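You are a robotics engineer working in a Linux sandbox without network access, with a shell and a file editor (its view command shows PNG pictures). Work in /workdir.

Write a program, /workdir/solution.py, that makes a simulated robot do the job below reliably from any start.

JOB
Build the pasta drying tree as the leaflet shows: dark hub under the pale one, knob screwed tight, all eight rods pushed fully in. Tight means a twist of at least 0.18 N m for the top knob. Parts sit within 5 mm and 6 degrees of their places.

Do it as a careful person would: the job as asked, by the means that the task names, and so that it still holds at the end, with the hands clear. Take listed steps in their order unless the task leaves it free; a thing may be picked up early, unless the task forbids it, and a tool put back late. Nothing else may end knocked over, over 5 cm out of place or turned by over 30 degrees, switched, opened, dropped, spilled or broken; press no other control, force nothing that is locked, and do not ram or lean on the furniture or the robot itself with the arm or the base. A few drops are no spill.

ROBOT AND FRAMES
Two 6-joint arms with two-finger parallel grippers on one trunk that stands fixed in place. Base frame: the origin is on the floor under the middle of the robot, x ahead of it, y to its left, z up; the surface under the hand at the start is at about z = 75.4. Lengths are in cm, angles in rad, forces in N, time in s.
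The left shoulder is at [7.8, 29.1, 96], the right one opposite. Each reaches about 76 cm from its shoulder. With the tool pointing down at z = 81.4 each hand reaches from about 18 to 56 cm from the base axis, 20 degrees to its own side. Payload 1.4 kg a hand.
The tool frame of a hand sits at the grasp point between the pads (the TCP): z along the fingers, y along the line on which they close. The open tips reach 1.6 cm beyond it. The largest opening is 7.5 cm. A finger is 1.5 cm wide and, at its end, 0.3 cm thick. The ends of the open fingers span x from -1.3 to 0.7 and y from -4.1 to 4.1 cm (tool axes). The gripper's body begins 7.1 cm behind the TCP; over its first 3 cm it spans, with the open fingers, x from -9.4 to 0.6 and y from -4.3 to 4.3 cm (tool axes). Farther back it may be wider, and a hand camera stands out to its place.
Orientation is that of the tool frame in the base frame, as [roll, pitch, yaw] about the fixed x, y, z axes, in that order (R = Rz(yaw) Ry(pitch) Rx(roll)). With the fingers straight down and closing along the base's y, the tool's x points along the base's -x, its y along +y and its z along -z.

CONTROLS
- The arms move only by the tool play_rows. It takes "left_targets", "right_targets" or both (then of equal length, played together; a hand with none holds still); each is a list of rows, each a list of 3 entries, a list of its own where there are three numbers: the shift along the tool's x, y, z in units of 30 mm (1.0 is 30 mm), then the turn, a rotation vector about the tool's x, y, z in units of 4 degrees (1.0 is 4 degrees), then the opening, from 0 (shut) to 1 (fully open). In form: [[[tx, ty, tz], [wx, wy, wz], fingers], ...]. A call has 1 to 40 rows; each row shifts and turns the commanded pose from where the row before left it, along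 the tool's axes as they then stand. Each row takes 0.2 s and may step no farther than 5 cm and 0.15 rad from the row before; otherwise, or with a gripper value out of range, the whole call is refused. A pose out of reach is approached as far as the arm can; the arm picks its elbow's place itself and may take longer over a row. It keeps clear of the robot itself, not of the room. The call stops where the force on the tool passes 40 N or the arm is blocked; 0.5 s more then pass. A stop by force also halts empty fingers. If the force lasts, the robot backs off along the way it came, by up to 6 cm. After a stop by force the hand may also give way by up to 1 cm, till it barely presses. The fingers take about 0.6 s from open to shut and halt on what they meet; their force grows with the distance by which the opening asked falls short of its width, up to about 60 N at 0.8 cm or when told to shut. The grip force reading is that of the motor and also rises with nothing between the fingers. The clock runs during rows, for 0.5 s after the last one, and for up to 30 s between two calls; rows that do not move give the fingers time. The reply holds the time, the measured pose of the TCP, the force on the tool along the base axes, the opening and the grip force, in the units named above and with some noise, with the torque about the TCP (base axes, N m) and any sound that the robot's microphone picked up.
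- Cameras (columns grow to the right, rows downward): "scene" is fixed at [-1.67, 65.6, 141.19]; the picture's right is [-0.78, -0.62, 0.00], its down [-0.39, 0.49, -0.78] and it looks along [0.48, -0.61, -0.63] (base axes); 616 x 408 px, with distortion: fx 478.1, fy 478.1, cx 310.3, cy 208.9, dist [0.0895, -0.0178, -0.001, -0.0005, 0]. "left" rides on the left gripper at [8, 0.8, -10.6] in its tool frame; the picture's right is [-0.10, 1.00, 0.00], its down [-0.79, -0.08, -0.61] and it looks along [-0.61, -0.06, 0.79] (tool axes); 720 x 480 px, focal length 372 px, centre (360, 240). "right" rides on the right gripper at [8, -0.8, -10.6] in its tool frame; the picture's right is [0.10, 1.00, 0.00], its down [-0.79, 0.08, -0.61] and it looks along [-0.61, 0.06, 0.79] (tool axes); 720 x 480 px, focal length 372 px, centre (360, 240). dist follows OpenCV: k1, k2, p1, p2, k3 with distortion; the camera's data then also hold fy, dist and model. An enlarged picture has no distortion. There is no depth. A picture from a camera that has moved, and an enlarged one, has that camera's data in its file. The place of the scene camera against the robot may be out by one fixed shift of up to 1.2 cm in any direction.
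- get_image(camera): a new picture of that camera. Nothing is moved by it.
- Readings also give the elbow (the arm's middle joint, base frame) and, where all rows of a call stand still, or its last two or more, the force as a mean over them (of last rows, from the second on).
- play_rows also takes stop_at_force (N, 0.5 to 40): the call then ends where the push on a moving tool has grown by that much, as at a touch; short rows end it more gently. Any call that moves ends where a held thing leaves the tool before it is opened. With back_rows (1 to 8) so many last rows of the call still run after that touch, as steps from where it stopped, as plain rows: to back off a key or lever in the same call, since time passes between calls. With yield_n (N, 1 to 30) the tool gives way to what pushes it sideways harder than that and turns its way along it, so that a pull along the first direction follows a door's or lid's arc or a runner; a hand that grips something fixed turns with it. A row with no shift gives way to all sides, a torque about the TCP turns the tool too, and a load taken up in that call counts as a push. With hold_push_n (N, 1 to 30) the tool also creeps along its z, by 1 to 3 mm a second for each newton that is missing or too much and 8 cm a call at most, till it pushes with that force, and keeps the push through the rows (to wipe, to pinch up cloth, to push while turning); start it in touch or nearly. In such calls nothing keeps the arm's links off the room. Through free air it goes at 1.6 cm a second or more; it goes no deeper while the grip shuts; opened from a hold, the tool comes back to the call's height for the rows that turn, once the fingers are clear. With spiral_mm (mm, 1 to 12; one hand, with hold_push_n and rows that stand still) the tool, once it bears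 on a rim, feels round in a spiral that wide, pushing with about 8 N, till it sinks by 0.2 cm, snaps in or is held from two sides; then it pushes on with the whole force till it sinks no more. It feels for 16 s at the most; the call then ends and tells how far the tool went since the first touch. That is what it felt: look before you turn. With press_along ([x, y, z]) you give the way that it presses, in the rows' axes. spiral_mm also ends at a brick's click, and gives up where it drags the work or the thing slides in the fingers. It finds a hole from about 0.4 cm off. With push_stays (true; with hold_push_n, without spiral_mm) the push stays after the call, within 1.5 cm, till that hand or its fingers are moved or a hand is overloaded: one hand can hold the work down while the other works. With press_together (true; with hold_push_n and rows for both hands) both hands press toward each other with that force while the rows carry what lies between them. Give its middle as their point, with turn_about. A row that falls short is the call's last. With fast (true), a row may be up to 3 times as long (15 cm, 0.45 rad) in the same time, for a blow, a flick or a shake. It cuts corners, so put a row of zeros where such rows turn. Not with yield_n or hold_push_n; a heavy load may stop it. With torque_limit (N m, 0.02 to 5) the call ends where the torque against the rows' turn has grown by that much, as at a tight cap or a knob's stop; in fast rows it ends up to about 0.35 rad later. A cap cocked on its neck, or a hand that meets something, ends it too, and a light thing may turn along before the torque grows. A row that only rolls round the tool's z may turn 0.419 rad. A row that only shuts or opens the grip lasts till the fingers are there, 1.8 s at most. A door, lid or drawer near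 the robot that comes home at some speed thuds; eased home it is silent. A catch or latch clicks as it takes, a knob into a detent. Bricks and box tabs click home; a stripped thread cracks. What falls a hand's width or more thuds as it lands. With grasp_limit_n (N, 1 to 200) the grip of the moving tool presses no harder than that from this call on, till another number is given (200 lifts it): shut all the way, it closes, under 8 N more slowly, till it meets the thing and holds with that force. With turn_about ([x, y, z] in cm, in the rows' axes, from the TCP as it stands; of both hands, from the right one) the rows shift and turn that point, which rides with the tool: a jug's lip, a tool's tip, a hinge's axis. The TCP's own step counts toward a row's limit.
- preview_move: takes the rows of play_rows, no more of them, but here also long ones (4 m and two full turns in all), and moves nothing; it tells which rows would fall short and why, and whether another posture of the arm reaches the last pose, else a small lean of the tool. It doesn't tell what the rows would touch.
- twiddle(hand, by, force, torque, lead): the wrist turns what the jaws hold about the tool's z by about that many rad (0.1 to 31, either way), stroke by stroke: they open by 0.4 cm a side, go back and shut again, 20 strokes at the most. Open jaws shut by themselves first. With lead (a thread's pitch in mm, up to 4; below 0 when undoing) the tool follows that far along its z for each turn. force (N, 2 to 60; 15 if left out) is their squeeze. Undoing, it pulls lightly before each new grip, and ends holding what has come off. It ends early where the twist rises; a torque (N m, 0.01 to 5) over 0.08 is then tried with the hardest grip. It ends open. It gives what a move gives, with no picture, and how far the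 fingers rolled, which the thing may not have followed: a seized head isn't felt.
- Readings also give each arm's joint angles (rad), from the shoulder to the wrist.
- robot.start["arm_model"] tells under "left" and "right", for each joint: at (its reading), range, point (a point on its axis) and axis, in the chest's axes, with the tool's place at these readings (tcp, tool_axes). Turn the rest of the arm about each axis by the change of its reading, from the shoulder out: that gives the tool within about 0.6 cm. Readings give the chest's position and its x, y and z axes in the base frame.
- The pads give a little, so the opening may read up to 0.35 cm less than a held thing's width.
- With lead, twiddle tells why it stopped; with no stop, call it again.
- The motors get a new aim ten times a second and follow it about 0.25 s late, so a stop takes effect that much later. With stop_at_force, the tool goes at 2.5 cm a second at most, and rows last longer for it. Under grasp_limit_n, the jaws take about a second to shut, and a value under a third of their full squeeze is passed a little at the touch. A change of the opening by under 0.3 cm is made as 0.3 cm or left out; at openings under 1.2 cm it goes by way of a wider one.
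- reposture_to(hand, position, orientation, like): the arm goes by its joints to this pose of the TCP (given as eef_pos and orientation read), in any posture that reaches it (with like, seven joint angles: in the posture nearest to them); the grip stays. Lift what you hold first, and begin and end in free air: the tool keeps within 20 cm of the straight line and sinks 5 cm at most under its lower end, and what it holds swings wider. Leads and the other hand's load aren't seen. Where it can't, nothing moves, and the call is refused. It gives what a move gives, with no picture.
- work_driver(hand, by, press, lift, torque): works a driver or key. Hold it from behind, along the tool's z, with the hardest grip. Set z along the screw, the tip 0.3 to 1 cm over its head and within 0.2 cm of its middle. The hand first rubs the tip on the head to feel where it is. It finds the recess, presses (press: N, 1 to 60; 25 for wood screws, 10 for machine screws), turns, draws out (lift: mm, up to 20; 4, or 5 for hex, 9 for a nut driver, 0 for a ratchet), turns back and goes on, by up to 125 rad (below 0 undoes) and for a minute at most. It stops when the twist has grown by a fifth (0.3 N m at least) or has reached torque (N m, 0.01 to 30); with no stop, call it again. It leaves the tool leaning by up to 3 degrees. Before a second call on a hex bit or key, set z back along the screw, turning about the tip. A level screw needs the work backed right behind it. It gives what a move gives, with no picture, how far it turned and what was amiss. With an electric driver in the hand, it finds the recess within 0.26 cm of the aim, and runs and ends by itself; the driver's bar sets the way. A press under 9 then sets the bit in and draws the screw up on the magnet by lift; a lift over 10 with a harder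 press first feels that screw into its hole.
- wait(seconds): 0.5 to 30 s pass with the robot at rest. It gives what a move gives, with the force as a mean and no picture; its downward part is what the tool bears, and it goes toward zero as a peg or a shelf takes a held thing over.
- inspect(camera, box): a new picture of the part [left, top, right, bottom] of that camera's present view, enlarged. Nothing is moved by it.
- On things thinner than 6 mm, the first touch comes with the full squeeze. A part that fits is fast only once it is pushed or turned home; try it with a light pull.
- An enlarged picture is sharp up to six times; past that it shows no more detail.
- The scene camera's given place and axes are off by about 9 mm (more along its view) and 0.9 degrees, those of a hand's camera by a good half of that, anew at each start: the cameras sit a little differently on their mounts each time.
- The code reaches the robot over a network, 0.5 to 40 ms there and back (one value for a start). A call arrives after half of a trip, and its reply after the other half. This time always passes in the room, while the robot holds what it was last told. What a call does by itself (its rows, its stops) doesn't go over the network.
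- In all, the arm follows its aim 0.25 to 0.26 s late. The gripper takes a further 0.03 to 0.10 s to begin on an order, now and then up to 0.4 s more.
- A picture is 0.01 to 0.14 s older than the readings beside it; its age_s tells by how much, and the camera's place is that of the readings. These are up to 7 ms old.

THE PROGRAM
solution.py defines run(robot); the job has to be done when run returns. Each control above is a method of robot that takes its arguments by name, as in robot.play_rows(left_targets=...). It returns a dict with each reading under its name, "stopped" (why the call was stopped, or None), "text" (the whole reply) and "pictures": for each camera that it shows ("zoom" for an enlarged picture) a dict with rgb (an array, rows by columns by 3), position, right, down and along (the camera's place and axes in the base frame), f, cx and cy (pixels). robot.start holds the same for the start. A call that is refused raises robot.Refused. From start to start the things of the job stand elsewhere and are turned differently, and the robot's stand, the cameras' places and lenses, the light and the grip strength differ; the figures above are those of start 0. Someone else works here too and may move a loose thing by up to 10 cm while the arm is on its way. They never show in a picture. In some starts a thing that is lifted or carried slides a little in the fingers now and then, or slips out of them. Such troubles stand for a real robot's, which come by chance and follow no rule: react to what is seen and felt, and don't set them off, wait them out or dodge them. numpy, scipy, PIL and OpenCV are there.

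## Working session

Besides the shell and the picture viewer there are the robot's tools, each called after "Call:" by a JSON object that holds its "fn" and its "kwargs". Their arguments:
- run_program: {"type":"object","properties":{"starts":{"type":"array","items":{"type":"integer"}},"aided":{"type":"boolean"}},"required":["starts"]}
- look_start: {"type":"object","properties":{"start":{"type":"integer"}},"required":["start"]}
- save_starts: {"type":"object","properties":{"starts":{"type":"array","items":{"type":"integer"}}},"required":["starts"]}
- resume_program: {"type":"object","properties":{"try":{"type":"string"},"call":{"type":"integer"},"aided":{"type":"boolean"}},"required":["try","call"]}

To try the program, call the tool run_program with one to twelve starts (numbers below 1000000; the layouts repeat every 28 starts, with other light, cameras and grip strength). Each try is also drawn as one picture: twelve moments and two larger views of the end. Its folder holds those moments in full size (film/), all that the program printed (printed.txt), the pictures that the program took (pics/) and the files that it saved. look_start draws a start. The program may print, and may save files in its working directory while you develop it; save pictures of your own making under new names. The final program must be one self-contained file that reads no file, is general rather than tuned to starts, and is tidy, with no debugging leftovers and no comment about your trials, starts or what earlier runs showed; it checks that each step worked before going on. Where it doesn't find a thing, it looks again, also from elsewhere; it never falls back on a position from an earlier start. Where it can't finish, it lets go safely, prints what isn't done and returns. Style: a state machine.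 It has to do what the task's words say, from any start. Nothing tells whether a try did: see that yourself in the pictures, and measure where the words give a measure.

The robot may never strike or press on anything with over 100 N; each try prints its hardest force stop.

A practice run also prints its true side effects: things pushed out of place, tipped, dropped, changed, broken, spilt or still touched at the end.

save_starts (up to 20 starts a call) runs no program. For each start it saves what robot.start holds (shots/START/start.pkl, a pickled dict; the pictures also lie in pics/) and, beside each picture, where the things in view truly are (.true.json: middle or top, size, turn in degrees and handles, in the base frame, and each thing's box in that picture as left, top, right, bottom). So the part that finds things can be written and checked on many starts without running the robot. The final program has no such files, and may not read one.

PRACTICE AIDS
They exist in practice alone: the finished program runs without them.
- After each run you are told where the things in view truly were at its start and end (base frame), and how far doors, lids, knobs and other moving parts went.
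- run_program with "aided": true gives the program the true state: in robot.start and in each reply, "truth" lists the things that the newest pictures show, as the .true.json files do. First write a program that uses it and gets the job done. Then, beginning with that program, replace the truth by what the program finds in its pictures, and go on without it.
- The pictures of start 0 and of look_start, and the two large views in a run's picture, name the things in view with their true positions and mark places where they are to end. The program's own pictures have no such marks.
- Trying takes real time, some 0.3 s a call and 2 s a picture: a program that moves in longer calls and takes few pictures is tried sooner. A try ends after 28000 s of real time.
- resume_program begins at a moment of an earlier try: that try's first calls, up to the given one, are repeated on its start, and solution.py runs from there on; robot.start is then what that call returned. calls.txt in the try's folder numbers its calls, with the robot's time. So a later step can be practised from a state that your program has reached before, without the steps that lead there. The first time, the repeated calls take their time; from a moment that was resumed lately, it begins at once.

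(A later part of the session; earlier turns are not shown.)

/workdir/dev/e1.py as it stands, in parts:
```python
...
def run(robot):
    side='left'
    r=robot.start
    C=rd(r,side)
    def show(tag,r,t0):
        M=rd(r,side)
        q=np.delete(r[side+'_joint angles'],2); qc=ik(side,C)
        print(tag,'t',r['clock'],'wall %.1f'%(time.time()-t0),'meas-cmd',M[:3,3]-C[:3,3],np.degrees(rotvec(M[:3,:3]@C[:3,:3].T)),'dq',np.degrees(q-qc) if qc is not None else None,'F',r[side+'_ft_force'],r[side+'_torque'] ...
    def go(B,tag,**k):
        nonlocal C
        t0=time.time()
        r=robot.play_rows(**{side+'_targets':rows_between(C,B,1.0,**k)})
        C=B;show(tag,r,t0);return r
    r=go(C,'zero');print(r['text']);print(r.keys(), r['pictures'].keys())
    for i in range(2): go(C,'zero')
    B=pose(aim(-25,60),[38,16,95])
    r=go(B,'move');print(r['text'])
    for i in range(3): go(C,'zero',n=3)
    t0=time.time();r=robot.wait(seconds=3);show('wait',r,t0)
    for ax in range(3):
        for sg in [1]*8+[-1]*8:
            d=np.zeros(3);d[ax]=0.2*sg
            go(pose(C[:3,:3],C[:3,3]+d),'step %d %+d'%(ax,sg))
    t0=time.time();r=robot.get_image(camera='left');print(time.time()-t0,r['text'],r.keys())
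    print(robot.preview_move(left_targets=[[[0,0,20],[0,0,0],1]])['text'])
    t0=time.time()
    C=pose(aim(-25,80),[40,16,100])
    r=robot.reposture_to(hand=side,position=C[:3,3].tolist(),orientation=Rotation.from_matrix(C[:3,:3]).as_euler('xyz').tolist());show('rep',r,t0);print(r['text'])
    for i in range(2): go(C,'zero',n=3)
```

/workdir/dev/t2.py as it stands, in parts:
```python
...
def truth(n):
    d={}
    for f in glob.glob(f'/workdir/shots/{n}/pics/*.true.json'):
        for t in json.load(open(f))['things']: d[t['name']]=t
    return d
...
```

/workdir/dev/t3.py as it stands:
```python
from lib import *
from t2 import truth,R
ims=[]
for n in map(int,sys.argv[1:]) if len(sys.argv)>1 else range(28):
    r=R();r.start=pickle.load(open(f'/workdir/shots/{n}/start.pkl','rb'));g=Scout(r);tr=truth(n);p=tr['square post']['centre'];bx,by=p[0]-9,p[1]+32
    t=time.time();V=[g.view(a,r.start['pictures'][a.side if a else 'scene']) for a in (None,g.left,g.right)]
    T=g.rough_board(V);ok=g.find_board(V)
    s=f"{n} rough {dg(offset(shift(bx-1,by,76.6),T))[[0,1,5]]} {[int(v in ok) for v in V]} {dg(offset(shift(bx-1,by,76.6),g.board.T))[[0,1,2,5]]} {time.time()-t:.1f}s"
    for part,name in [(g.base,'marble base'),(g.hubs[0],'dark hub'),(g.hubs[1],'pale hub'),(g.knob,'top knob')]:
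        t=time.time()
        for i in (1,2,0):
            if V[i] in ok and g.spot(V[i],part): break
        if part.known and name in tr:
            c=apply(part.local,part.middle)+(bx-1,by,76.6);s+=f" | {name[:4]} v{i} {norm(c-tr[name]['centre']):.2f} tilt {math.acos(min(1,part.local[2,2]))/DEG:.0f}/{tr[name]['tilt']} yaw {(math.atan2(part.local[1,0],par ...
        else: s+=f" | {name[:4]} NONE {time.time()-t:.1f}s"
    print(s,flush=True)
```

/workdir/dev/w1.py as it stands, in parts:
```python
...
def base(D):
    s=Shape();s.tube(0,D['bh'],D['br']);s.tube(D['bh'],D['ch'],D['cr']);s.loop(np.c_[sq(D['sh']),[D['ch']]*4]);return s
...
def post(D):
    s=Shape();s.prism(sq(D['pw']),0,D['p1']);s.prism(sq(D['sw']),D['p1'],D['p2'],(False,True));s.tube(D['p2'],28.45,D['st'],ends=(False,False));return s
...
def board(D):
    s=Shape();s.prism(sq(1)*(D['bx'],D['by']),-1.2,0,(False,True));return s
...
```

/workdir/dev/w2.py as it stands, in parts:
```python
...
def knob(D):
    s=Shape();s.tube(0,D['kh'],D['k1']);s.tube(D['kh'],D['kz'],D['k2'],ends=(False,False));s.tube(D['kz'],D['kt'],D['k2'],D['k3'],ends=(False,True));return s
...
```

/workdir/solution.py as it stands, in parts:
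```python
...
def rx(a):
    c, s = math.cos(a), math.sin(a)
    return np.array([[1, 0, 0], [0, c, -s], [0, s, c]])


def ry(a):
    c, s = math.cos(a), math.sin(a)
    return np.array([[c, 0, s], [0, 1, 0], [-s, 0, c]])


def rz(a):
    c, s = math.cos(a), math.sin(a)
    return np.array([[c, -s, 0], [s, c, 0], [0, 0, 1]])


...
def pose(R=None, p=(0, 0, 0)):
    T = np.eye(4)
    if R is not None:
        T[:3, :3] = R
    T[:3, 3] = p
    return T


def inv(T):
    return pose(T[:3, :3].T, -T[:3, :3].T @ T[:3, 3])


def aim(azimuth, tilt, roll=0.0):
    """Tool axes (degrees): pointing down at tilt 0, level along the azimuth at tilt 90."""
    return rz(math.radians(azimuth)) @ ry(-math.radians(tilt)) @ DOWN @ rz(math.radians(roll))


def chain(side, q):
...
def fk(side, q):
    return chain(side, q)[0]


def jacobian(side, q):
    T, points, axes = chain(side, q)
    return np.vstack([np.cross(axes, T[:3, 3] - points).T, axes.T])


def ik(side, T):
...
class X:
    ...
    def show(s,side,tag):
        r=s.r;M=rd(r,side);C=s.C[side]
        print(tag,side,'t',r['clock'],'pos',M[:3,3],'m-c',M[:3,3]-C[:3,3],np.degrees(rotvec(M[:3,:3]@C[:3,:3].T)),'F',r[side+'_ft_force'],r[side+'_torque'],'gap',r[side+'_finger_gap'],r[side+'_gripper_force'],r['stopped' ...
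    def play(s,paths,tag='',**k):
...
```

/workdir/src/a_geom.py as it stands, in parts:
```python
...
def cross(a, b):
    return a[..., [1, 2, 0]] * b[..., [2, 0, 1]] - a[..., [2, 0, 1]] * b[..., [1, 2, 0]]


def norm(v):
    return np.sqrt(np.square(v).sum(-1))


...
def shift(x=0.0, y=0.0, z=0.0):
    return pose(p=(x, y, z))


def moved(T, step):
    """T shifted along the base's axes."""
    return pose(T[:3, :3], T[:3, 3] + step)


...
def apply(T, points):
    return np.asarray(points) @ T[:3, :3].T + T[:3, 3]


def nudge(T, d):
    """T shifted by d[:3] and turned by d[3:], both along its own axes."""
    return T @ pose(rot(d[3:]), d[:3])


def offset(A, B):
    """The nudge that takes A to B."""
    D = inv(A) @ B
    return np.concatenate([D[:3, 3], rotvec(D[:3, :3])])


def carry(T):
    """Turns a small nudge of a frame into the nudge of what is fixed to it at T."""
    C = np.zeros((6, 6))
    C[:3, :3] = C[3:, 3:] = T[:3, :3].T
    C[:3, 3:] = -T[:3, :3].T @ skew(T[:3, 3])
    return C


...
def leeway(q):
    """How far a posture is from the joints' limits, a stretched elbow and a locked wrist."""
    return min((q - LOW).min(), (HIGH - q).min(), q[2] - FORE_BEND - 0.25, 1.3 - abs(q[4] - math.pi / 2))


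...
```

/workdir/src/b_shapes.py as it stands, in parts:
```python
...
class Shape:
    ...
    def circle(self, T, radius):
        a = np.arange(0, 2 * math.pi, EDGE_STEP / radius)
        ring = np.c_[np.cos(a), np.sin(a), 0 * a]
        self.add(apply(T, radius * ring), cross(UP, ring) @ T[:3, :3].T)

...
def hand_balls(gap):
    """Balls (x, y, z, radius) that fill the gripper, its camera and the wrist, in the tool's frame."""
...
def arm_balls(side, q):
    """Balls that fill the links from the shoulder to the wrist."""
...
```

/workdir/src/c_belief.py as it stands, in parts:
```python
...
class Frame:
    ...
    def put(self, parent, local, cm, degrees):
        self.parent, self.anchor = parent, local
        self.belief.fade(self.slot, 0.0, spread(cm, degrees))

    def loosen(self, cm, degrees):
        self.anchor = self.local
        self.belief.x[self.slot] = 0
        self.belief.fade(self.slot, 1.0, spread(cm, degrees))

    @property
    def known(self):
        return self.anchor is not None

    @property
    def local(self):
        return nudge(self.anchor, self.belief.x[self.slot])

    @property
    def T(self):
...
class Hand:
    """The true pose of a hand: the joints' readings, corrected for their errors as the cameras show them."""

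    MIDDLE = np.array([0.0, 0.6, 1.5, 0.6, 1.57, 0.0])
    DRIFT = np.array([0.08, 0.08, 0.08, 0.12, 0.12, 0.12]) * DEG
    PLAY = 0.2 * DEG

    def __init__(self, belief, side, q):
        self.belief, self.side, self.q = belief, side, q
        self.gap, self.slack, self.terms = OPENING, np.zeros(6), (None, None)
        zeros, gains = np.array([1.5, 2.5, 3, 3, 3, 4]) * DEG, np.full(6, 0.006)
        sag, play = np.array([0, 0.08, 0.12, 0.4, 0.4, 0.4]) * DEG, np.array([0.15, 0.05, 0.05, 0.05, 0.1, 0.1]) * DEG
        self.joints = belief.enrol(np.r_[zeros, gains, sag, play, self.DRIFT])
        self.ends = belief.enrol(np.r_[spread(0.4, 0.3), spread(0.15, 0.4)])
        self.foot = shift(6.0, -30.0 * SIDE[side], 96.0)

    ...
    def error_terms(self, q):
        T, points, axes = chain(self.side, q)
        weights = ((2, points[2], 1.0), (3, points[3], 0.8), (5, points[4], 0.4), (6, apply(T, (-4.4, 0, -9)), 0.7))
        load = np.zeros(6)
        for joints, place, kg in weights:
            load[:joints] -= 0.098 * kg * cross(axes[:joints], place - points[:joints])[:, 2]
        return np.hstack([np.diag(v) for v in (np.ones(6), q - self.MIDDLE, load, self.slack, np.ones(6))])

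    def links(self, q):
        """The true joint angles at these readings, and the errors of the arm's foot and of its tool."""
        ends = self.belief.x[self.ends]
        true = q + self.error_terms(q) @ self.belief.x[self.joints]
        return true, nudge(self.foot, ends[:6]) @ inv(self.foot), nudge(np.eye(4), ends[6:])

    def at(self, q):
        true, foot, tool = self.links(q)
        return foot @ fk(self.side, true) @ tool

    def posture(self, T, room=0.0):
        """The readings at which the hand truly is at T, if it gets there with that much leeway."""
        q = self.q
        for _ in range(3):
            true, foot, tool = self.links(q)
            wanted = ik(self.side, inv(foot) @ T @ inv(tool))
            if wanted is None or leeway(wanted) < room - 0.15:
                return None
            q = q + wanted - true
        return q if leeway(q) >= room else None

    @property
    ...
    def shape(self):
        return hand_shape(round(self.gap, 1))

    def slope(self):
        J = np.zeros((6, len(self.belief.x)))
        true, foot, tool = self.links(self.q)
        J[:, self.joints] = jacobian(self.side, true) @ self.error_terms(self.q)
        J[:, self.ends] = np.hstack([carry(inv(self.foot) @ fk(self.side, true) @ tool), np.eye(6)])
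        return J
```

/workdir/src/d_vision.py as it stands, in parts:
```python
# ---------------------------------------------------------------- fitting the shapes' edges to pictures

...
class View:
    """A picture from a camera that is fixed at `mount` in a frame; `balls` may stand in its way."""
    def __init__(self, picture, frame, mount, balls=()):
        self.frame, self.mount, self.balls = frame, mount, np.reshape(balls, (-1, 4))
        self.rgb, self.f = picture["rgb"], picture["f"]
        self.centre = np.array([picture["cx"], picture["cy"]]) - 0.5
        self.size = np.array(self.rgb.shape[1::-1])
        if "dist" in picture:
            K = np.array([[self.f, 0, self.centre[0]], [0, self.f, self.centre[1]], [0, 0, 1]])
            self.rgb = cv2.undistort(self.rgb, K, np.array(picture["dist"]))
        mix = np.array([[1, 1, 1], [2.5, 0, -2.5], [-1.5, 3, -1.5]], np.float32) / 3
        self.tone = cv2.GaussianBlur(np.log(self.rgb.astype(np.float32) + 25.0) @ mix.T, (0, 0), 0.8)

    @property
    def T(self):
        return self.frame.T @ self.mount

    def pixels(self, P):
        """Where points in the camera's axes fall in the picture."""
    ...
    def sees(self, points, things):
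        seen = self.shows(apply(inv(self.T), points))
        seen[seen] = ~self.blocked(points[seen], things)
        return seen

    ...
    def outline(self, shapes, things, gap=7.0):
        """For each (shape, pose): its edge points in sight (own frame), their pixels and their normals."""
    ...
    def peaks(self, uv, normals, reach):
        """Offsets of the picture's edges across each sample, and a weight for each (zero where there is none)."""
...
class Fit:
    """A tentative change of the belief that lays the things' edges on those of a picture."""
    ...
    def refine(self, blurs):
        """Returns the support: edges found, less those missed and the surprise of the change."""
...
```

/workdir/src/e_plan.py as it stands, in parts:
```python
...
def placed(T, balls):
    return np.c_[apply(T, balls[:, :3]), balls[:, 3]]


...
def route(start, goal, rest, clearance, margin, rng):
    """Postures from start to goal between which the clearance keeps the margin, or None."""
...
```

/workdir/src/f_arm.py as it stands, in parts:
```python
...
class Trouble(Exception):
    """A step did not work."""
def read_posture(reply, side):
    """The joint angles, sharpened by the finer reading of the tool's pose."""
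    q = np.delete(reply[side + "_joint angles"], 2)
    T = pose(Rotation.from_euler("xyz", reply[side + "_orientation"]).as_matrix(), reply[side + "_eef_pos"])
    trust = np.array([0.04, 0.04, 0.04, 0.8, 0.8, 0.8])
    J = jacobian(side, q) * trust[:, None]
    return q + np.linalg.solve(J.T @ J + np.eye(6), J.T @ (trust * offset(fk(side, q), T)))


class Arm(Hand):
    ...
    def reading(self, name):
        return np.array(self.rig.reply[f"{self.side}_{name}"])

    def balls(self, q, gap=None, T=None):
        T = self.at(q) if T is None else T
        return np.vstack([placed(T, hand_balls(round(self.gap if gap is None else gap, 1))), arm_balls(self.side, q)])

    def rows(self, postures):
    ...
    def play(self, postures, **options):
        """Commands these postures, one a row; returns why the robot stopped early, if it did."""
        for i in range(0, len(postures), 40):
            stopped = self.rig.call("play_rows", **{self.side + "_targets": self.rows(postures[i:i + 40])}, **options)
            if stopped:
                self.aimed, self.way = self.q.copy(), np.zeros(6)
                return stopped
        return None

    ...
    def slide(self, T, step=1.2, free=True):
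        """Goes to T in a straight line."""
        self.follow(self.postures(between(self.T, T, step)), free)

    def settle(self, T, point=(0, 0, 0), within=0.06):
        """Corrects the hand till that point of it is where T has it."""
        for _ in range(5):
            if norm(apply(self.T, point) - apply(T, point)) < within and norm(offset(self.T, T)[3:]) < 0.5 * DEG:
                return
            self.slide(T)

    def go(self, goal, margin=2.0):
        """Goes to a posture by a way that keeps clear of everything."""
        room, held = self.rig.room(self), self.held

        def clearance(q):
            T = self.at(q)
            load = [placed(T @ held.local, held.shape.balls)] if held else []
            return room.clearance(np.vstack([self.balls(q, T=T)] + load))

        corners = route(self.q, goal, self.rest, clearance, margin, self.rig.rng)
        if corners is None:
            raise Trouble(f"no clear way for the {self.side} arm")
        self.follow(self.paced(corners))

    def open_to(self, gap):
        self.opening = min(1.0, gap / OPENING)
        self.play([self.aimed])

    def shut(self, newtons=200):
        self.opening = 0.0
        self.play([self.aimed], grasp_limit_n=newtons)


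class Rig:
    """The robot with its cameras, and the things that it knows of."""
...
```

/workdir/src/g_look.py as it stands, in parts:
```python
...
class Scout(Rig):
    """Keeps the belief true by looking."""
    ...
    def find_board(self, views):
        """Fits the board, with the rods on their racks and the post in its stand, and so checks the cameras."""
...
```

```bash
cd /workdir
python3 - <<'E'
p='/workdir/src/d_vision.py';s=open(p).read()
a=s.index('        if "dist" in picture:');b=s.index('    @property\n    def T(self):')
s=s[:a]+'''        if "dist" in picture:
            K = np.array([[self.f, 0, self.centre[0]], [0, self.f, self.centre[1]], [0, 0, 1]])
            self.rgb = cv2.undistort(self.rgb, K, np.array(picture["dist"]))

    @functools.cached_property
    def tone(self):
        """Brightness, warmth and greenness, on a log scale."""
        mix = np.array([[1, 1, 1], [2.5, 0, -2.5], [-1.5, 3, -1.5]], np.float32) / 3
        return cv2.GaussianBlur(np.log(self.rgb.astype(np.float32) + 25.0) @ mix.T, (0, 0), 0.8)

'''+s[b:]
open(p,'w').write(s)
p='/workdir/src/c_belief.py';s=open(p).read()
s=s.replace('''        q = self.q
        for _ in range(3):
            true, foot, tool = self.links(q)
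            wanted = ik(self.side, inv(foot) @ T @ inv(tool))
            if wanted is None or leeway(wanted) < room - 0.15:
                return None
            q = q + wanted - true
        return q if leeway(q) >= room else None
''','''        foot, tool = self.end_errors()
        q = wanted = ik(self.side, inv(foot) @ T @ inv(tool))
        if wanted is None or leeway(wanted) < room - 0.15:
            return None
        for _ in range(2):
            q = q + wanted - self.true_angles(q)
        return q if leeway(q) >= room else None
''')
s=s.replace('''    def links(self, q):
        """The true joint angles at these readings, and the errors of the arm's foot and of its tool."""
        ends = self.belief.x[self.ends]
        true = q + self.error_terms(q) @ self.belief.x[self.joints]
        return true, nudge(self.foot, ends[:6]) @ inv(self.foot), nudge(np.eye(4), ends[6:])

    def at(self, q):
        true, foot, tool = self.links(q)
        return foot @ fk(self.side, true) @ tool
''','''    def true_angles(self, q):
        return q + (self.error_terms(q) * self.belief.x[self.joints].reshape(5, 6)).sum(0)

    def end_errors(self):
        """How the arm's foot and its tool are off."""
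        ends = self.belief.x[self.ends]
        return nudge(self.foot, ends[:6]) @ inv(self.foot), nudge(np.eye(4), ends[6:])

    def at(self, q):
        foot, tool = self.end_errors()
        return foot @ fk(self.side, self.true_angles(q)) @ tool
''')
s=s.replace('''        T, points, axes = chain(self.side, q)
        weights = ((2, points[2], 1.0), (3, points[3], 0.8), (5, points[4], 0.4), (6, apply(T, (-4.4, 0, -9)), 0.7))
        load = np.zeros(6)
        for joints, place, kg in weights:
            load[:joints] -= 0.098 * kg * cross(axes[:joints], place - points[:joints])[:, 2]
        return np.hstack([np.diag(v) for v in (np.ones(6), q - self.MIDDLE, load, self.slack, np.ones(6))])
''','''        """For each joint: its zero, its gain, the weight that it bears, its play and its drift."""
        T, points, axes = chain(self.side, q)
        arms = np.array([points[2], points[3], points[4], apply(T, (-4.4, 0, -9))])[:, None] - points
        load = 0.098 * (self.KILOGRAMS * (arms[..., 0] * axes[:, 1] - arms[..., 1] * axes[:, 0])).sum(0)
        return np.array([np.ones(6), q - self.MIDDLE, load, self.slack, np.ones(6)])
''')
s=s.replace('''    PLAY = 0.2 * DEG
''','''    PLAY = 0.2 * DEG
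    KILOGRAMS = np.array([[1.0], [0.8], [0.4], [0.7]]) * (np.arange(6) < np.array([[2], [3], [5], [6]]))
''')
s=s.replace("self.gap, self.slack, self.terms = OPENING, np.zeros(6), (None, None)","self.gap, self.slack = OPENING, np.zeros(6)")
s=s.replace('''        true, foot, tool = self.links(self.q)
        J[:, self.joints] = jacobian(self.side, true) @ self.error_terms(self.q)
        J[:, self.ends] = np.hstack([carry(inv(self.foot) @ fk(self.side, true) @ tool), np.eye(6)])
''','''        true = self.true_angles(self.q)
        J[:, self.joints] = np.tile(jacobian(self.side, true), 5) * self.error_terms(self.q).ravel()
        J[:, self.ends] = np.hstack([carry(inv(self.foot) @ fk(self.side, true)), np.eye(6)])
''')
open(p,'w').write(s)
p='/workdir/src/g_look.py';s=open(p).read()
s=s.rstrip()+'''

    def look(self, arm, *targets, around=None):
        """Examines a picture that is enlarged around these points, or else around the targets."""
        if around is None and targets:
            around = np.vstack([apply(t.T, 1.2 * t.shape.corners) for t in targets])
        return self.examine(self.view(arm, around=around), *targets)

    def vantage(self, arm, points, distance, dip=50, but=()):
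        """A posture from which the arm's camera sees these points well, looking down by about `dip` degrees."""
        middle, room, now, options = points.mean(0), self.room(arm), arm.q, []
        ahead = math.atan2(*(middle - arm.foot[:3, 3])[1::-1]) / DEG
        ray = np.array([0.0, -math.sin(17 * DEG), math.cos(17 * DEG)])
        for turn, more, farther, roll in itertools.product(range(-75, 76, 15), range(-30, 31, 10), (0, 4, 9), (0, -35, 35)):
            R = rz((ahead + turn) * DEG) @ ry((dip + more + 90) * DEG) @ rz((90 + roll) * DEG) @ rx(-17 * DEG)
            T = pose(R, middle - R @ ray * (distance + farther)) @ inv(arm.mount)
            cost = (turn / 60) ** 2 + (more / 20) ** 2 + farther / 6 + abs(roll) / 60
            if all(norm(T[:3, 3] - tried) > 7 for tried in but):
                options.append((cost, T))
        best, things, other = (np.inf, None), self.things, self.other(arm)
        for cost, T in sorted(options, key=lambda option: option[0]):
            q = arm.posture(T, 0.06) if cost < best[0] else None
            if q is not None and room.clearance(arm.bulk(q)) > 2.0:
                arm.q = q
                view = View(self.robot.start["pictures"][arm.side], arm, arm.mount, other.balls(other.q))
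                toward = points + 0.1 * (view.T[:3, 3] - points)
                best = min(best, (cost + 8 * (1 - view.sees(toward, things).mean()), q), key=lambda pair: pair[0])
                arm.q = now
        if best[1] is None:
            raise Trouble(f"the {arm.side} camera has no place to look from")
        return best[1]


'''
open(p,'w').write(s)
p='/workdir/src/f_arm.py';s=open(p).read()
s=s.replace('''    def balls(self, q, gap=None, T=None):
        T = self.at(q) if T is None else T
        return np.vstack([placed(T, hand_balls(round(self.gap if gap is None else gap, 1))), arm_balls(self.side, q)])
''','''    def balls(self, q, gap=None):
        hand = hand_balls(round(self.gap if gap is None else gap, 1))
        return np.vstack([placed(self.at(q), hand), arm_balls(self.side, q)])

    def bulk(self, q):
        load = [placed(self.at(q) @ self.held.local, self.held.shape.balls)] if self.held else []
        return np.vstack([self.balls(q)] + load)
''')
s=s.replace('''        room, held = self.rig.room(self), self.held

        def clearance(q):
            T = self.at(q)
            load = [placed(T @ held.local, held.shape.balls)] if held else []
            return room.clearance(np.vstack([self.balls(q, T=T)] + load))

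        corners = route(self.q, goal, self.rest, clearance, margin, self.rig.rng)
''','''        room = self.rig.room(self)
        corners = route(self.q, goal, self.rest, lambda q: room.clearance(self.bulk(q)), margin, self.rig.rng)
''')
open(p,'w').write(s)
E
cat > dev/harness.py <<'E'
# ---- development harness (never part of the final program)
import pickle, time, os, sys, glob, traceback
np.set_printoptions(precision=2,suppress=True,linewidth=220)
def dg(d): return np.r_[d[:3],d[3:]/DEG]
LOG=[];CALLS=[0];T0=time.time()
def overlay(view,things):
    im=view.rgb.copy()
    for _,uv,n in view.outline([(t.shape,t.T) for t in things],things):
        if not len(uv): continue
        w,wt=view.peaks(uv,n,3); ok=(wt*(abs(w)<1.5)).max(1)>0.4
        for (u,v),o in zip(uv,ok): cv2.circle(im,(int(u*16),int(v*16)),20,(0,255,0) if o else (255,0,0),-1,cv2.LINE_AA,4)
    return im
class Tap:
    def __init__(s,robot): s.robot=robot;s.start=robot.start;s.Refused=robot.Refused;s.truth={t['name']:t for t in robot.start.get('truth') or []}
    def __getattr__(s,name):
        f=getattr(s.robot,name)
        def g(**k):
            CALLS[0]+=1
            r=f(**k);s.last=r
            if r.get('truth'): s.all=r['truth'];s.truth.update({t['name']:t for t in r['truth']})
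            return r
        return g
def extra(r): return ' | '.join(l for l in r['text'].split('\n') if l and not l.startswith(('left_','right_','chest','clock','left joints','right joints')))
_call=Rig.call
def call(self,control,**k):
    st=_call(self,control,**k);r=self.reply
    for a in self.arms:
        if a.side+'_targets' in k or k.get('hand')==a.side or control=='wait':
            n=len(k.get(a.side+'_targets',[]))
            print(f"  #{CALLS[0]} t{r['clock']:.1f} {a.side[0].upper()} {control[:4]} n{n} p{a.T[:3,3]} lag{(a.aimed-a.q)/DEG} F{a.reading('ft_force')} M{a.reading('torque')} g{a.gap} {float(a.reading('gripper_force')):.0f}",{x:y for x,y in k.items() if not x.endswith('targets')} or '',st or '',extra(r))
    LOG.append(dict(call=CALLS[0],control=control,args=k,reply={x:y for x,y in r.items() if x!='pictures'},q=[a.q for a in self.arms],aimed=[a.aimed for a in self.arms],T=[a.T for a in self.arms]))
    return st
Rig.call=call
_examine=Scout.examine
def examine(self,view,*targets):
    before={t:inv(view.T)@t.T for t in targets};Tb=inv(self.board.T)@view.frame.T;x0=self.belief.x.copy()
    out=_examine(self,view,*targets)
    f=Fit(self.belief,view,self.things);x=self.belief.x.copy();f.refine((1,));self.belief.x=x
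    name=getattr(view.frame,'side','scene')
    print(f"  #{CALLS[0]} look {name} f{view.f:.0f} hand{dg(offset(Tb,inv(self.board.T)@view.frame.T))}",' '.join(f"{t.name}:{f.found[t]:.0f}/{f.sought[t]}" for t in f.sought),'|',' '.join(f"{t.name}{'' if t in out else '(NO)'}{dg(offset(before[t],inv(view.T)@t.T))}" for t in targets))
    cv2.imwrite(f'v{CALLS[0]:04d}_{name}.jpg',overlay(view,self.things)[...,::-1],[1,80])
    LOG.append(dict(call=CALLS[0],control='look',side=name,q=[a.q for a in self.arms],T=inv(self.board.T)@view.frame.T,things={t.name:inv(self.board.T)@t.T for t in self.things},sought={t.name:n for t,n in f.sought.items()}))
    return out
Scout.examine=examine
def snapshot(g,tag):
    """Remembers the state as of the latest call (which must be one that returns readings)."""
    g.call('wait',seconds=0.5)
    d=dict(x=g.belief.x,cov=g.belief.cov,start={k:v for k,v in g.robot.start.items() if k!='truth'},calls=CALLS[0],clock=g.reply['clock'])
    frames=[g.tripod,g.board,g.base,g.post,*g.hubs,g.knob,*g.rods];ids={id(f):i for i,f in enumerate(frames+g.arms)}
    def enc(v):
        if id(v) in ids: return ('@',ids[id(v)])
        if isinstance(v,(list,tuple,set)): return type(v)(enc(x) for x in v)
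        if isinstance(v,dict): return {enc(k):enc(x) for k,x in v.items()}
        return v
    skip=('belief','shape','rig','robot','rests','reply','surroundings','arms','hubs','rods','colour','turns','middle')
    d['state']=[{k:enc(v) for k,v in vars(f).items() if k not in skip and not callable(v)} for f in frames+g.arms+[g]]
    pickle.dump(d,open(f'snap_{tag}.pkl','wb'));print(f'SNAP {tag} call {CALLS[0]} clock {g.reply["clock"]}')
def restore(cls,robot,path):
    d=pickle.load(open(path,'rb'));now=robot.start;robot.start=d['start'];g=cls(robot);g.belief.x,g.belief.cov=d['x'],d['cov'];CALLS[0]=d['calls']
    frames=[g.tripod,g.board,g.base,g.post,*g.hubs,g.knob,*g.rods]+g.arms
    def dec(v):
        if isinstance(v,tuple) and len(v)==2 and isinstance(v[0],str) and v[0]=='@': return frames[v[1]]
        if isinstance(v,(list,tuple,set)): return type(v)(dec(x) for x in v)
        if isinstance(v,dict): return {dec(k):dec(x) for k,x in v.items()}
        return v
    for f,st in zip(frames+[g],d['state']): vars(f).update({k:dec(v) for k,v in st.items()})
    print('restored; clock',d['clock'],now['clock']);g.call('wait',seconds=0.5);return g
def run(robot):
    try: experiment(Tap(robot))
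    except Exception: traceback.print_exc(file=sys.stdout)
    finally:
        pickle.dump(LOG,open('log.pkl','wb'));print('wall %.0f cpu %.0f calls %d'%(time.time()-T0,time.process_time(),CALLS[0]))
E
cat > dev/x1.py <<'E'
def cloud(T,half): return apply(T,box(-half,half,-half,half,0,0)[::2].tolist()+[[0,0,0]])
def begin(robot):
    g=Scout(robot);V=[g.view(a,robot.start['pictures'][a.side if a else 'scene']) for a in (None,g.left,g.right)]
    ok=g.find_board(V);print('board',g.board.T[:3,3],len(ok))
    g.base.put(g.board,shift(1),(.3,.3,.02),(.05,.05,3))
    for h,y in zip(g.hubs,(23,32.5)): h.put(g.board,shift(10,y,1.4),(.3,.3,.02),(.1,.1,3))
    k=robot.truth['top knob']['centre'];p=robot.truth['square post']['centre']
    g.knob.put(g.board,shift(k[0]-p[0]+10,k[1]-p[1]-32,k[2]-76.6),.3,(5,5,0))
    for a in g.arms:
        T=fk(a.side,a.q);g.call('reposture_to',hand=a.side,position=T[:3,3].tolist(),orientation=Rotation.from_matrix(T[:3,:3]).as_euler('xyz').tolist(),like=np.insert(a.q,2,0).tolist());a.aimed=ik(a.side,T)
    for a in g.arms: a.go(a.rest);g.look(a)
    return g
def experiment(robot):
    g=begin(robot);L,R=g.arms
    for a in (R,L):
        a.go(g.vantage(a,cloud(g.base.T@shift(z=4.7),2.4),22));g.look(a);g.look(a,g.base,around=cloud(g.base.T@shift(z=4),4))
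        if a is R: a.go(a.rest)
    G=pose(aim(0,75),(0,0,13));R.open_to(4.5)
    R.go(R.posture(g.post.T@G@shift(z=-6)));g.look(R,g.post)
    R.slide(g.post.T@G);R.settle(g.post.T@G);g.look(R,g.post);R.settle(g.post.T@G)
    R.shut();g.post.put(R,inv(R.T)@g.post.T,.1,1);R.held=g.post;g.look(R,g.post)
    for k in range(4): R.slide(moved(R.T,(0,0,(.5,1,1.5,2.5)[k])),free=False)
    g.look(R,g.post);print('in hand',dg(offset(inv(G),g.post.local)))
    seats=[g.base.T@pose(rz(k*90*DEG),(0,0,4.7+1.0)) for k in range(4)]
    k=max(range(4),key=lambda k:-9 if (q:=R.posture(seats[k]@inv(g.post.local))) is None else leeway(q))
    S=pose(rz(k*90*DEG),(0,0,4.7));want=lambda h:g.base.T@S@shift(z=h)@inv(g.post.local)
    R.go(R.posture(want(3)));R.slide(want(1))
    pts=np.vstack([cloud(g.base.T@shift(z=4.7),2.4),cloud(g.base.T@shift(z=7),1)])
    L.go(g.vantage(L,pts,20,35))
    for i in range(3):
        R.settle(want(.6),g.post.local[:3,3]);g.look(L,g.post,g.base,around=np.vstack([pts,cloud(g.base.T@shift(z=11),1)]));print('err',dg(offset(g.base.T@S,g.post.T)))
        if i==0: g.look(R,g.post)
    snapshot(g,'above')
    for h in (.2,-.2,-.6,-1,-1.4,-1.8,-2.2,-2.6,-3.0,-3.4,-3.8,-4.2):
        before=offset(g.base.T@S,g.post.T)[2]
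        R.slide(want(h),free=False);print('h',h,dg(offset(g.base.T@S,g.post.T)))
        if offset(g.base.T@S,g.post.T)[2]>h+.3: break
    g.post.loosen(.1,.5);g.look(L,g.post,g.base,around=pts);g.look(R,g.post);print('seat',dg(offset(g.base.T@S,g.post.T)),robot.truth['square post'])
    A=fk('right',R.aimed)
    for d in (.2,.4,.6,.8,1.0,1.2):
        if R.play([ik('right',moved(A,(0,0,-d)))]): break
        print('push',d,dg(offset(g.base.T@S,g.post.T)))
    g.post.loosen(.1,.5);g.look(L,g.post,g.base,around=pts);g.look(R,g.post);print('seat',dg(offset(g.base.T@S,g.post.T)),robot.truth['square post'])
    R.play([R.q]);snapshot(g,'seated')
E
cat > build.sh <<'E'
#!/bin/bash
# build.sh [experiment files...]: with none, the final program
cd /workdir
if [ $# -eq 0 ]; then cat src/*.py > solution.py; else cat src/*.py dev/harness.py $(for x in "$@"; do echo dev/$x.py; done) > solution.py; fi
python3 -m py_compile solution.py && wc -l solution.py
E
chmod +x build.sh; ./build.sh x1
cat > dev/dry.py <<'E'
"""Dry run of solution.py with an ideal arm and no new pictures."""
import sys,pickle,json,glob,os
os.makedirs('/tmp/dry',exist_ok=True);os.chdir('/tmp/dry')
ns={};exec(compile(open('/workdir/solution.py').read(),'solution.py','exec'),ns);globals().update({k:ns[k] for k in 'np fk ik nudge DEG Rotation pose'.split()})
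n=sys.argv[1]
class R:
    class Refused(Exception): pass
    def __init__(s):
        s.start=pickle.load(open(f'/workdir/shots/{n}/start.pkl','rb'));s.start['truth']=[t for f in glob.glob(f'/workdir/shots/{n}/pics/*.true.json') for t in json.load(open(f))['things']]
        s.r=dict(s.start,text='');s.T={k:fk(k,np.delete(s.r[k+'_joint angles'],2)) for k in ('left','right')}
    def out(s):
        for k,T in s.T.items(): s.r[k+'_eef_pos']=T[:3,3];s.r[k+'_orientation']=Rotation.from_matrix(T[:3,:3]).as_euler('xyz');s.r[k+'_joint angles']=np.insert(ik(k,T),2,0)
        return dict(s.r)
    def play_rows(s,**k):
        for side in s.T:
            rows=k.get(side+'_targets',[]);assert len(rows)<=40
            for t,w,g in rows:
                d=np.r_[np.array(t)*3,np.array(w)*4*DEG];assert np.linalg.norm(d[:3])<=5 and np.linalg.norm(d[3:])<=.15,d
                s.T[side]=nudge(s.T[side],d);s.r[side+'_finger_gap']=max(g*7.5,1.0)
            s.r['clock']+=len(rows)*.2+.25
        return s.out()
    def reposture_to(s,hand,position,orientation,like=None): s.T[hand]=pose(Rotation.from_euler('xyz',orientation).as_matrix(),position);return s.out()
    def wait(s,**k): return s.out()
    def get_image(s,camera): return s.start
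    def inspect(s,camera,box): return dict(pictures=dict(zoom=s.start['pictures'][camera]))
ns['Scout'].examine=lambda s,v,*t:list(t)
ns['run'](R())
E
python3 dev/dry.py 18 | cut -c1-150
```

```text
1325 solution.py
board [41.24  3.09 76.66] 3
  #1 t0.0 L repo n0 p[ 29.69  15.87 102.93] lag[ 0.  0. -0.  0.  0.  0.] F[-0.4 -0.9 -0.7] M[0.   0.01 0.02] g7.5 0 {'hand': 'left', 'position': [30.1
  #2 t0.0 R repo n0 p[ 24.92  -8.51 103.11] lag[ 0.01  0.03  0.03  0.02 -0.   -0.01] F[-0.3 -0.6  0.2] M[0.   0.01 0.04] g7.5 0 {'hand': 'right', 'pos
  #3 t2.7 L play n11 p[ 26.42  31.38 100.89] lag[ 0. -0.  0. -0.  0.  0.] F[-0.4 -0.9 -0.7] M[0.   0.01 0.02] g7.5 0   
  #5 t5.6 R play n12 p[ 26.58 -30.37 100.91] lag[-0. -0.  0. -0. -0.  0.] F[-0.3 -0.6  0.2] M[0.   0.01 0.04] g7.5 0   
  #7 t9.1 R play n15 p[40.44  2.   90.07] lag[ 0. -0.  0. -0.  0. -0.] F[-0.3 -0.6  0.2] M[0.   0.01 0.04] g7.5 0   
  #10 t12.8 R play n16 p[ 26.44 -30.37 100.89] lag[-0. -0.  0. -0. -0. -0.] F[-0.3 -0.6  0.2] M[0.   0.01 0.04] g7.5 0   
  #11 t15.9 L play n13 p[39.51  5.58 91.2 ] lag[ 0. -0.  0. -0. -0. -0.] F[-0.4 -0.9 -0.7] M[0.   0.01 0.02] g7.5 0   
  #14 t16.6 R play n1 p[ 26.44 -30.37 100.89] lag[-0. -0.  0. -0. -0. -0.] F[-0.3 -0.6  0.2] M[0.   0.01 0.04] g4.5 0   
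  #15 t19.7 R play n13 p[ 45.6  -28.84  91.15] lag[-0.  0.  0. -0. -0. -0.] F[-0.3 -0.6  0.2] M[0.   0.01 0.04] g4.5 0   
  #17 t21.2 R play n5 p[ 51.47 -28.86  89.75] lag[-0.  0.  0. -0. -0.  0.] F[-0.3 -0.6  0.2] M[0.   0.01 0.04] g4.5 0   
  #18 t21.9 R play n1 p[ 51.38 -28.8   89.65] lag[-0.  0.  0. -0. -0.  0.] F[-0.3 -0.6  0.2] M[0.   0.01 0.04] g4.5 0   
  #20 t22.6 R play n1 p[ 51.38 -28.8   89.65] lag[-0.  0.  0. -0. -0.  0.] F[-0.3 -0.6  0.2] M[0.   0.01 0.04] g1.0 0 {'grasp_limit_n': 200}  
  #22 t23.3 R play n1 p[ 51.4 -28.8  90.2] lag[-0.  0.  0. -0. -0.  0.] F[-0.3 -0.6  0.2] M[0.   0.01 0.04] g1.0 0   
  #23 t24.0 R play n1 p[ 51.4 -28.8  91.2] lag[-0.  0.  0. -0. -0.  0.] F[-0.3 -0.6  0.2] M[0.   0.01 0.04] g1.0 0   
  #24 t24.9 R play n2 p[ 51.4 -28.8  92.7] lag[-0.  0.  0. -0. -0.  0.] F[-0.3 -0.6  0.2] M[0.   0.01 0.04] g1.0 0   
  #25 t26.0 R play n3 p[ 51.4 -28.8  95.2] lag[-0.  0.  0. -0. -0.  0.] F[-0.3 -0.6  0.2] M[0.   0.01 0.04] g1.0 0   
in hand [ 0.02 -0.07  0.02 -0.05 -0.02 -0.1 ]
  #27 t29.9 R play n17 p[42.23  3.14 97.33] lag[ 0.  0.  0. -0.  0. -0.] F[-0.3 -0.6  0.2] M[0.   0.01 0.04] g1.0 0   
  #28 t30.8 R play n2 p[42.23  3.13 95.34] lag[ 0.  0.  0. -0.  0. -0.] F[-0.3 -0.6  0.2] M[0.   0.01 0.04] g1.0 0   
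  #29 t33.1 L play n9 p[43.62  9.61 88.31] lag[ 0.  0. -0.  0. -0. -0.] F[-0.4 -0.9 -0.7] M[0.   0.01 0.02] g7.5 0   
  #30 t33.8 R play n1 p[42.23  3.13 94.95] lag[ 0.  0.  0. -0.  0. -0.] F[-0.3 -0.6  0.2] M[0.   0.01 0.04] g1.0 0   
err [ 0.01 -0.03  0.61 -0.04 -0.02 -0.05]
err [ 0.01 -0.03  0.61 -0.04 -0.02 -0.05]
err [ 0.01 -0.03  0.61 -0.04 -0.02 -0.05]
  #35 t33.8 L wait n0 p[43.62  9.61 88.31] lag[ 0.  0. -0.  0. -0. -0.] F[-0.4 -0.9 -0.7] M[0.   0.01 0.02] g7.5 0 {'seconds': 0.5}  
  #35 t33.8 R wait n0 p[42.23  3.13 94.95] lag[ 0.  0.  0. -0.  0. -0.] F[-0.3 -0.6  0.2] M[0.   0.01 0.04] g1.0 0 {'seconds': 0.5}  
SNAP above call 35 clock 33.8
  #36 t34.5 R play n1 p[42.23  3.13 94.55] lag[ 0.  0. -0.  0.  0. -0.] F[-0.3 -0.6  0.2] M[0.   0.01 0.04] g1.0 0   
h 0.2 [ 0.01 -0.03  0.21 -0.04 -0.02 -0.05]
  #37 t35.2 R play n1 p[42.23  3.13 94.15] lag[ 0.  0. -0.  0.  0. -0.] F[-0.3 -0.6  0.2] M[0.   0.01 0.04] g1.0 0   
h -0.2 [ 0.01 -0.03 -0.19 -0.04 -0.02 -0.05]
  #38 t35.9 R play n1 p[42.23  3.13 93.75] lag[ 0.  0. -0.  0.  0. -0.] F[-0.3 -0.6  0.2] M[0.   0.01 0.04] g1.0 0   
h -0.6 [ 0.01 -0.03 -0.59 -0.04 -0.02 -0.05]
  #39 t36.6 R play n1 p[42.23  3.13 93.35] lag[ 0.  0. -0.  0.  0. -0.] F[-0.3 -0.6  0.2] M[0.   0.01 0.04] g1.0 0   
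h -1 [ 0.01 -0.03 -0.99 -0.04 -0.02 -0.05]
  #40 t37.3 R play n1 p[42.23  3.13 92.95] lag[ 0.  0. -0.  0.  0. -0.] F[-0.3 -0.6  0.2] M[0.   0.01 0.04] g1.0 0   
h -1.4 [ 0.01 -0.03 -1.39 -0.04 -0.02 -0.05]
  #41 t38.0 R play n1 p[42.23  3.13 92.55] lag[ 0. -0. -0.  0.  0. -0.] F[-0.3 -0.6  0.2] M[0.   0.01 0.04] g1.0 0   
h -1.8 [ 0.01 -0.03 -1.79 -0.04 -0.02 -0.05]
  #42 t38.7 R play n1 p[42.23  3.13 92.15] lag[ 0. -0. -0.  0.  0. -0.] F[-0.3 -0.6  0.2] M[0.   0.01 0.04] g1.0 0   
h -2.2 [ 0.01 -0.03 -2.19 -0.04 -0.02 -0.05]
  #43 t39.4 R play n1 p[42.23  3.13 91.75] lag[ 0. -0. -0.  0.  0. -0.] F[-0.3 -0.6  0.2] M[0.   0.01 0.04] g1.0 0   
h -2.6 [ 0.01 -0.03 -2.59 -0.04 -0.02 -0.05]
  #44 t40.1 R play n1 p[42.23  3.13 91.35] lag[ 0. -0. -0.  0.  0. -0.] F[-0.3 -0.6  0.2] M[0.   0.01 0.04] g1.0 0   
h -3.0 [ 0.01 -0.03 -2.99 -0.04 -0.02 -0.05]
  #45 t40.8 R play n1 p[42.23  3.13 90.95] lag[ 0. -0. -0.  0.  0. -0.] F[-0.3 -0.6  0.2] M[0.   0.01 0.04] g1.0 0   
h -3.4 [ 0.01 -0.03 -3.39 -0.04 -0.02 -0.05]
  #46 t41.5 R play n1 p[42.23  3.13 90.55] lag[ 0. -0. -0.  0.  0. -0.] F[-0.3 -0.6  0.2] M[0.   0.01 0.04] g1.0 0   
h -3.8 [ 0.01 -0.03 -3.79 -0.04 -0.02 -0.05]
  #47 t42.2 R play n1 p[42.23  3.13 90.15] lag[ 0. -0. -0.  0.  0. -0.] F[-0.3 -0.6  0.2] M[0.   0.01 0.04] g1.0 0   
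h -4.2 [ 0.01 -0.03 -4.19 -0.04 -0.02 -0.05]
seat [ 0.01 -0.03 -4.19 -0.04 -0.02 -0.05] {'name': 'square post', 'centre': [52.0, -29.0, 90.8], 'size': [1.8, 1.8, 28.5], 'yaw': -90.0, 'tilt': 0, '
  #50 t42.9 R play n1 p[42.23  3.13 89.96] lag[ 0. -0. -0.  0.  0. -0.] F[-0.3 -0.6  0.2] M[0.   0.01 0.04] g1.0 0   
push 0.2 [ 0.01 -0.03 -4.39 -0.04 -0.02 -0.05]
  #51 t43.6 R play n1 p[42.23  3.14 89.76] lag[ 0. -0. -0.  0.  0. -0.] F[-0.3 -0.6  0.2] M[0.   0.01 0.04] g1.0 0   
push 0.4 [ 0.01 -0.03 -4.59 -0.04 -0.02 -0.05]
  #52 t44.3 R play n1 p[42.24  3.14 89.56] lag[ 0. -0. -0.  0.  0. -0.] F[-0.3 -0.6  0.2] M[0.   0.01 0.04] g1.0 0   
push 0.6 [ 0.02 -0.02 -4.79 -0.04 -0.02 -0.05]
  #53 t45.0 R play n1 p[42.24  3.14 89.36] lag[ 0. -0. -0.  0.  0. -0.] F[-0.3 -0.6  0.2] M[0.   0.01 0.04] g1.0 0   
push 0.8 [ 0.02 -0.02 -4.99 -0.04 -0.02 -0.05]
  #54 t45.7 R play n1 p[42.24  3.14 89.17] lag[ 0. -0. -0.  0.  0. -0.] F[-0.3 -0.6  0.2] M[0.   0.01 0.04] g1.0 0   
push 1.0 [ 0.02 -0.02 -5.18 -0.04 -0.02 -0.05]
  #55 t46.4 R play n1 p[42.24  3.15 88.97] lag[ 0. -0. -0.  0.  0. -0.] F[-0.3 -0.6  0.2] M[0.   0.01 0.04] g1.0 0   
push 1.2 [ 0.02 -0.02 -5.38 -0.04 -0.02 -0.05]
seat [ 0.02 -0.02 -5.38 -0.04 -0.02 -0.05] {'name': 'square post', 'centre': [52.0, -29.0, 90.8], 'size': [1.8, 1.8, 28.5], 'yaw': -90.0, 'tilt': 0, '
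  #58 t47.1 R play n1 p[42.24  3.15 88.97] lag[ 0. -0. -0.  0.  0. -0.] F[-0.3 -0.6  0.2] M[0.   0.01 0.04] g1.0 0   
  #59 t47.1 L wait n0 p[43.62  9.61 88.31] lag[ 0.  0. -0.  0. -0. -0.] F[-0.4 -0.9 -0.7] M[0.   0.01 0.02] g7.5 0 {'seconds': 0.5}  
  #59 t47.1 R wait n0 p[42.24  3.15 88.97] lag[ 0. -0. -0.  0.  0. -0.] F[-0.3 -0.6  0.2] M[0.   0.01 0.04] g1.0 0 {'seconds': 0.5}  
SNAP seated call 59 clock 47.10000000000005
wall 4 cpu 6 calls 59
```

```bash
cd /workdir; wc -l src/* dev/harness.py dev/x1.py
```

```text
  187 src/a_geom.py
  234 src/b_shapes.py
  136 src/c_belief.py
  237 src/d_vision.py
   79 src/e_plan.py
  190 src/f_arm.py
  146 src/g_look.py
   72 dev/harness.py
   44 dev/x1.py
 1325 total
```

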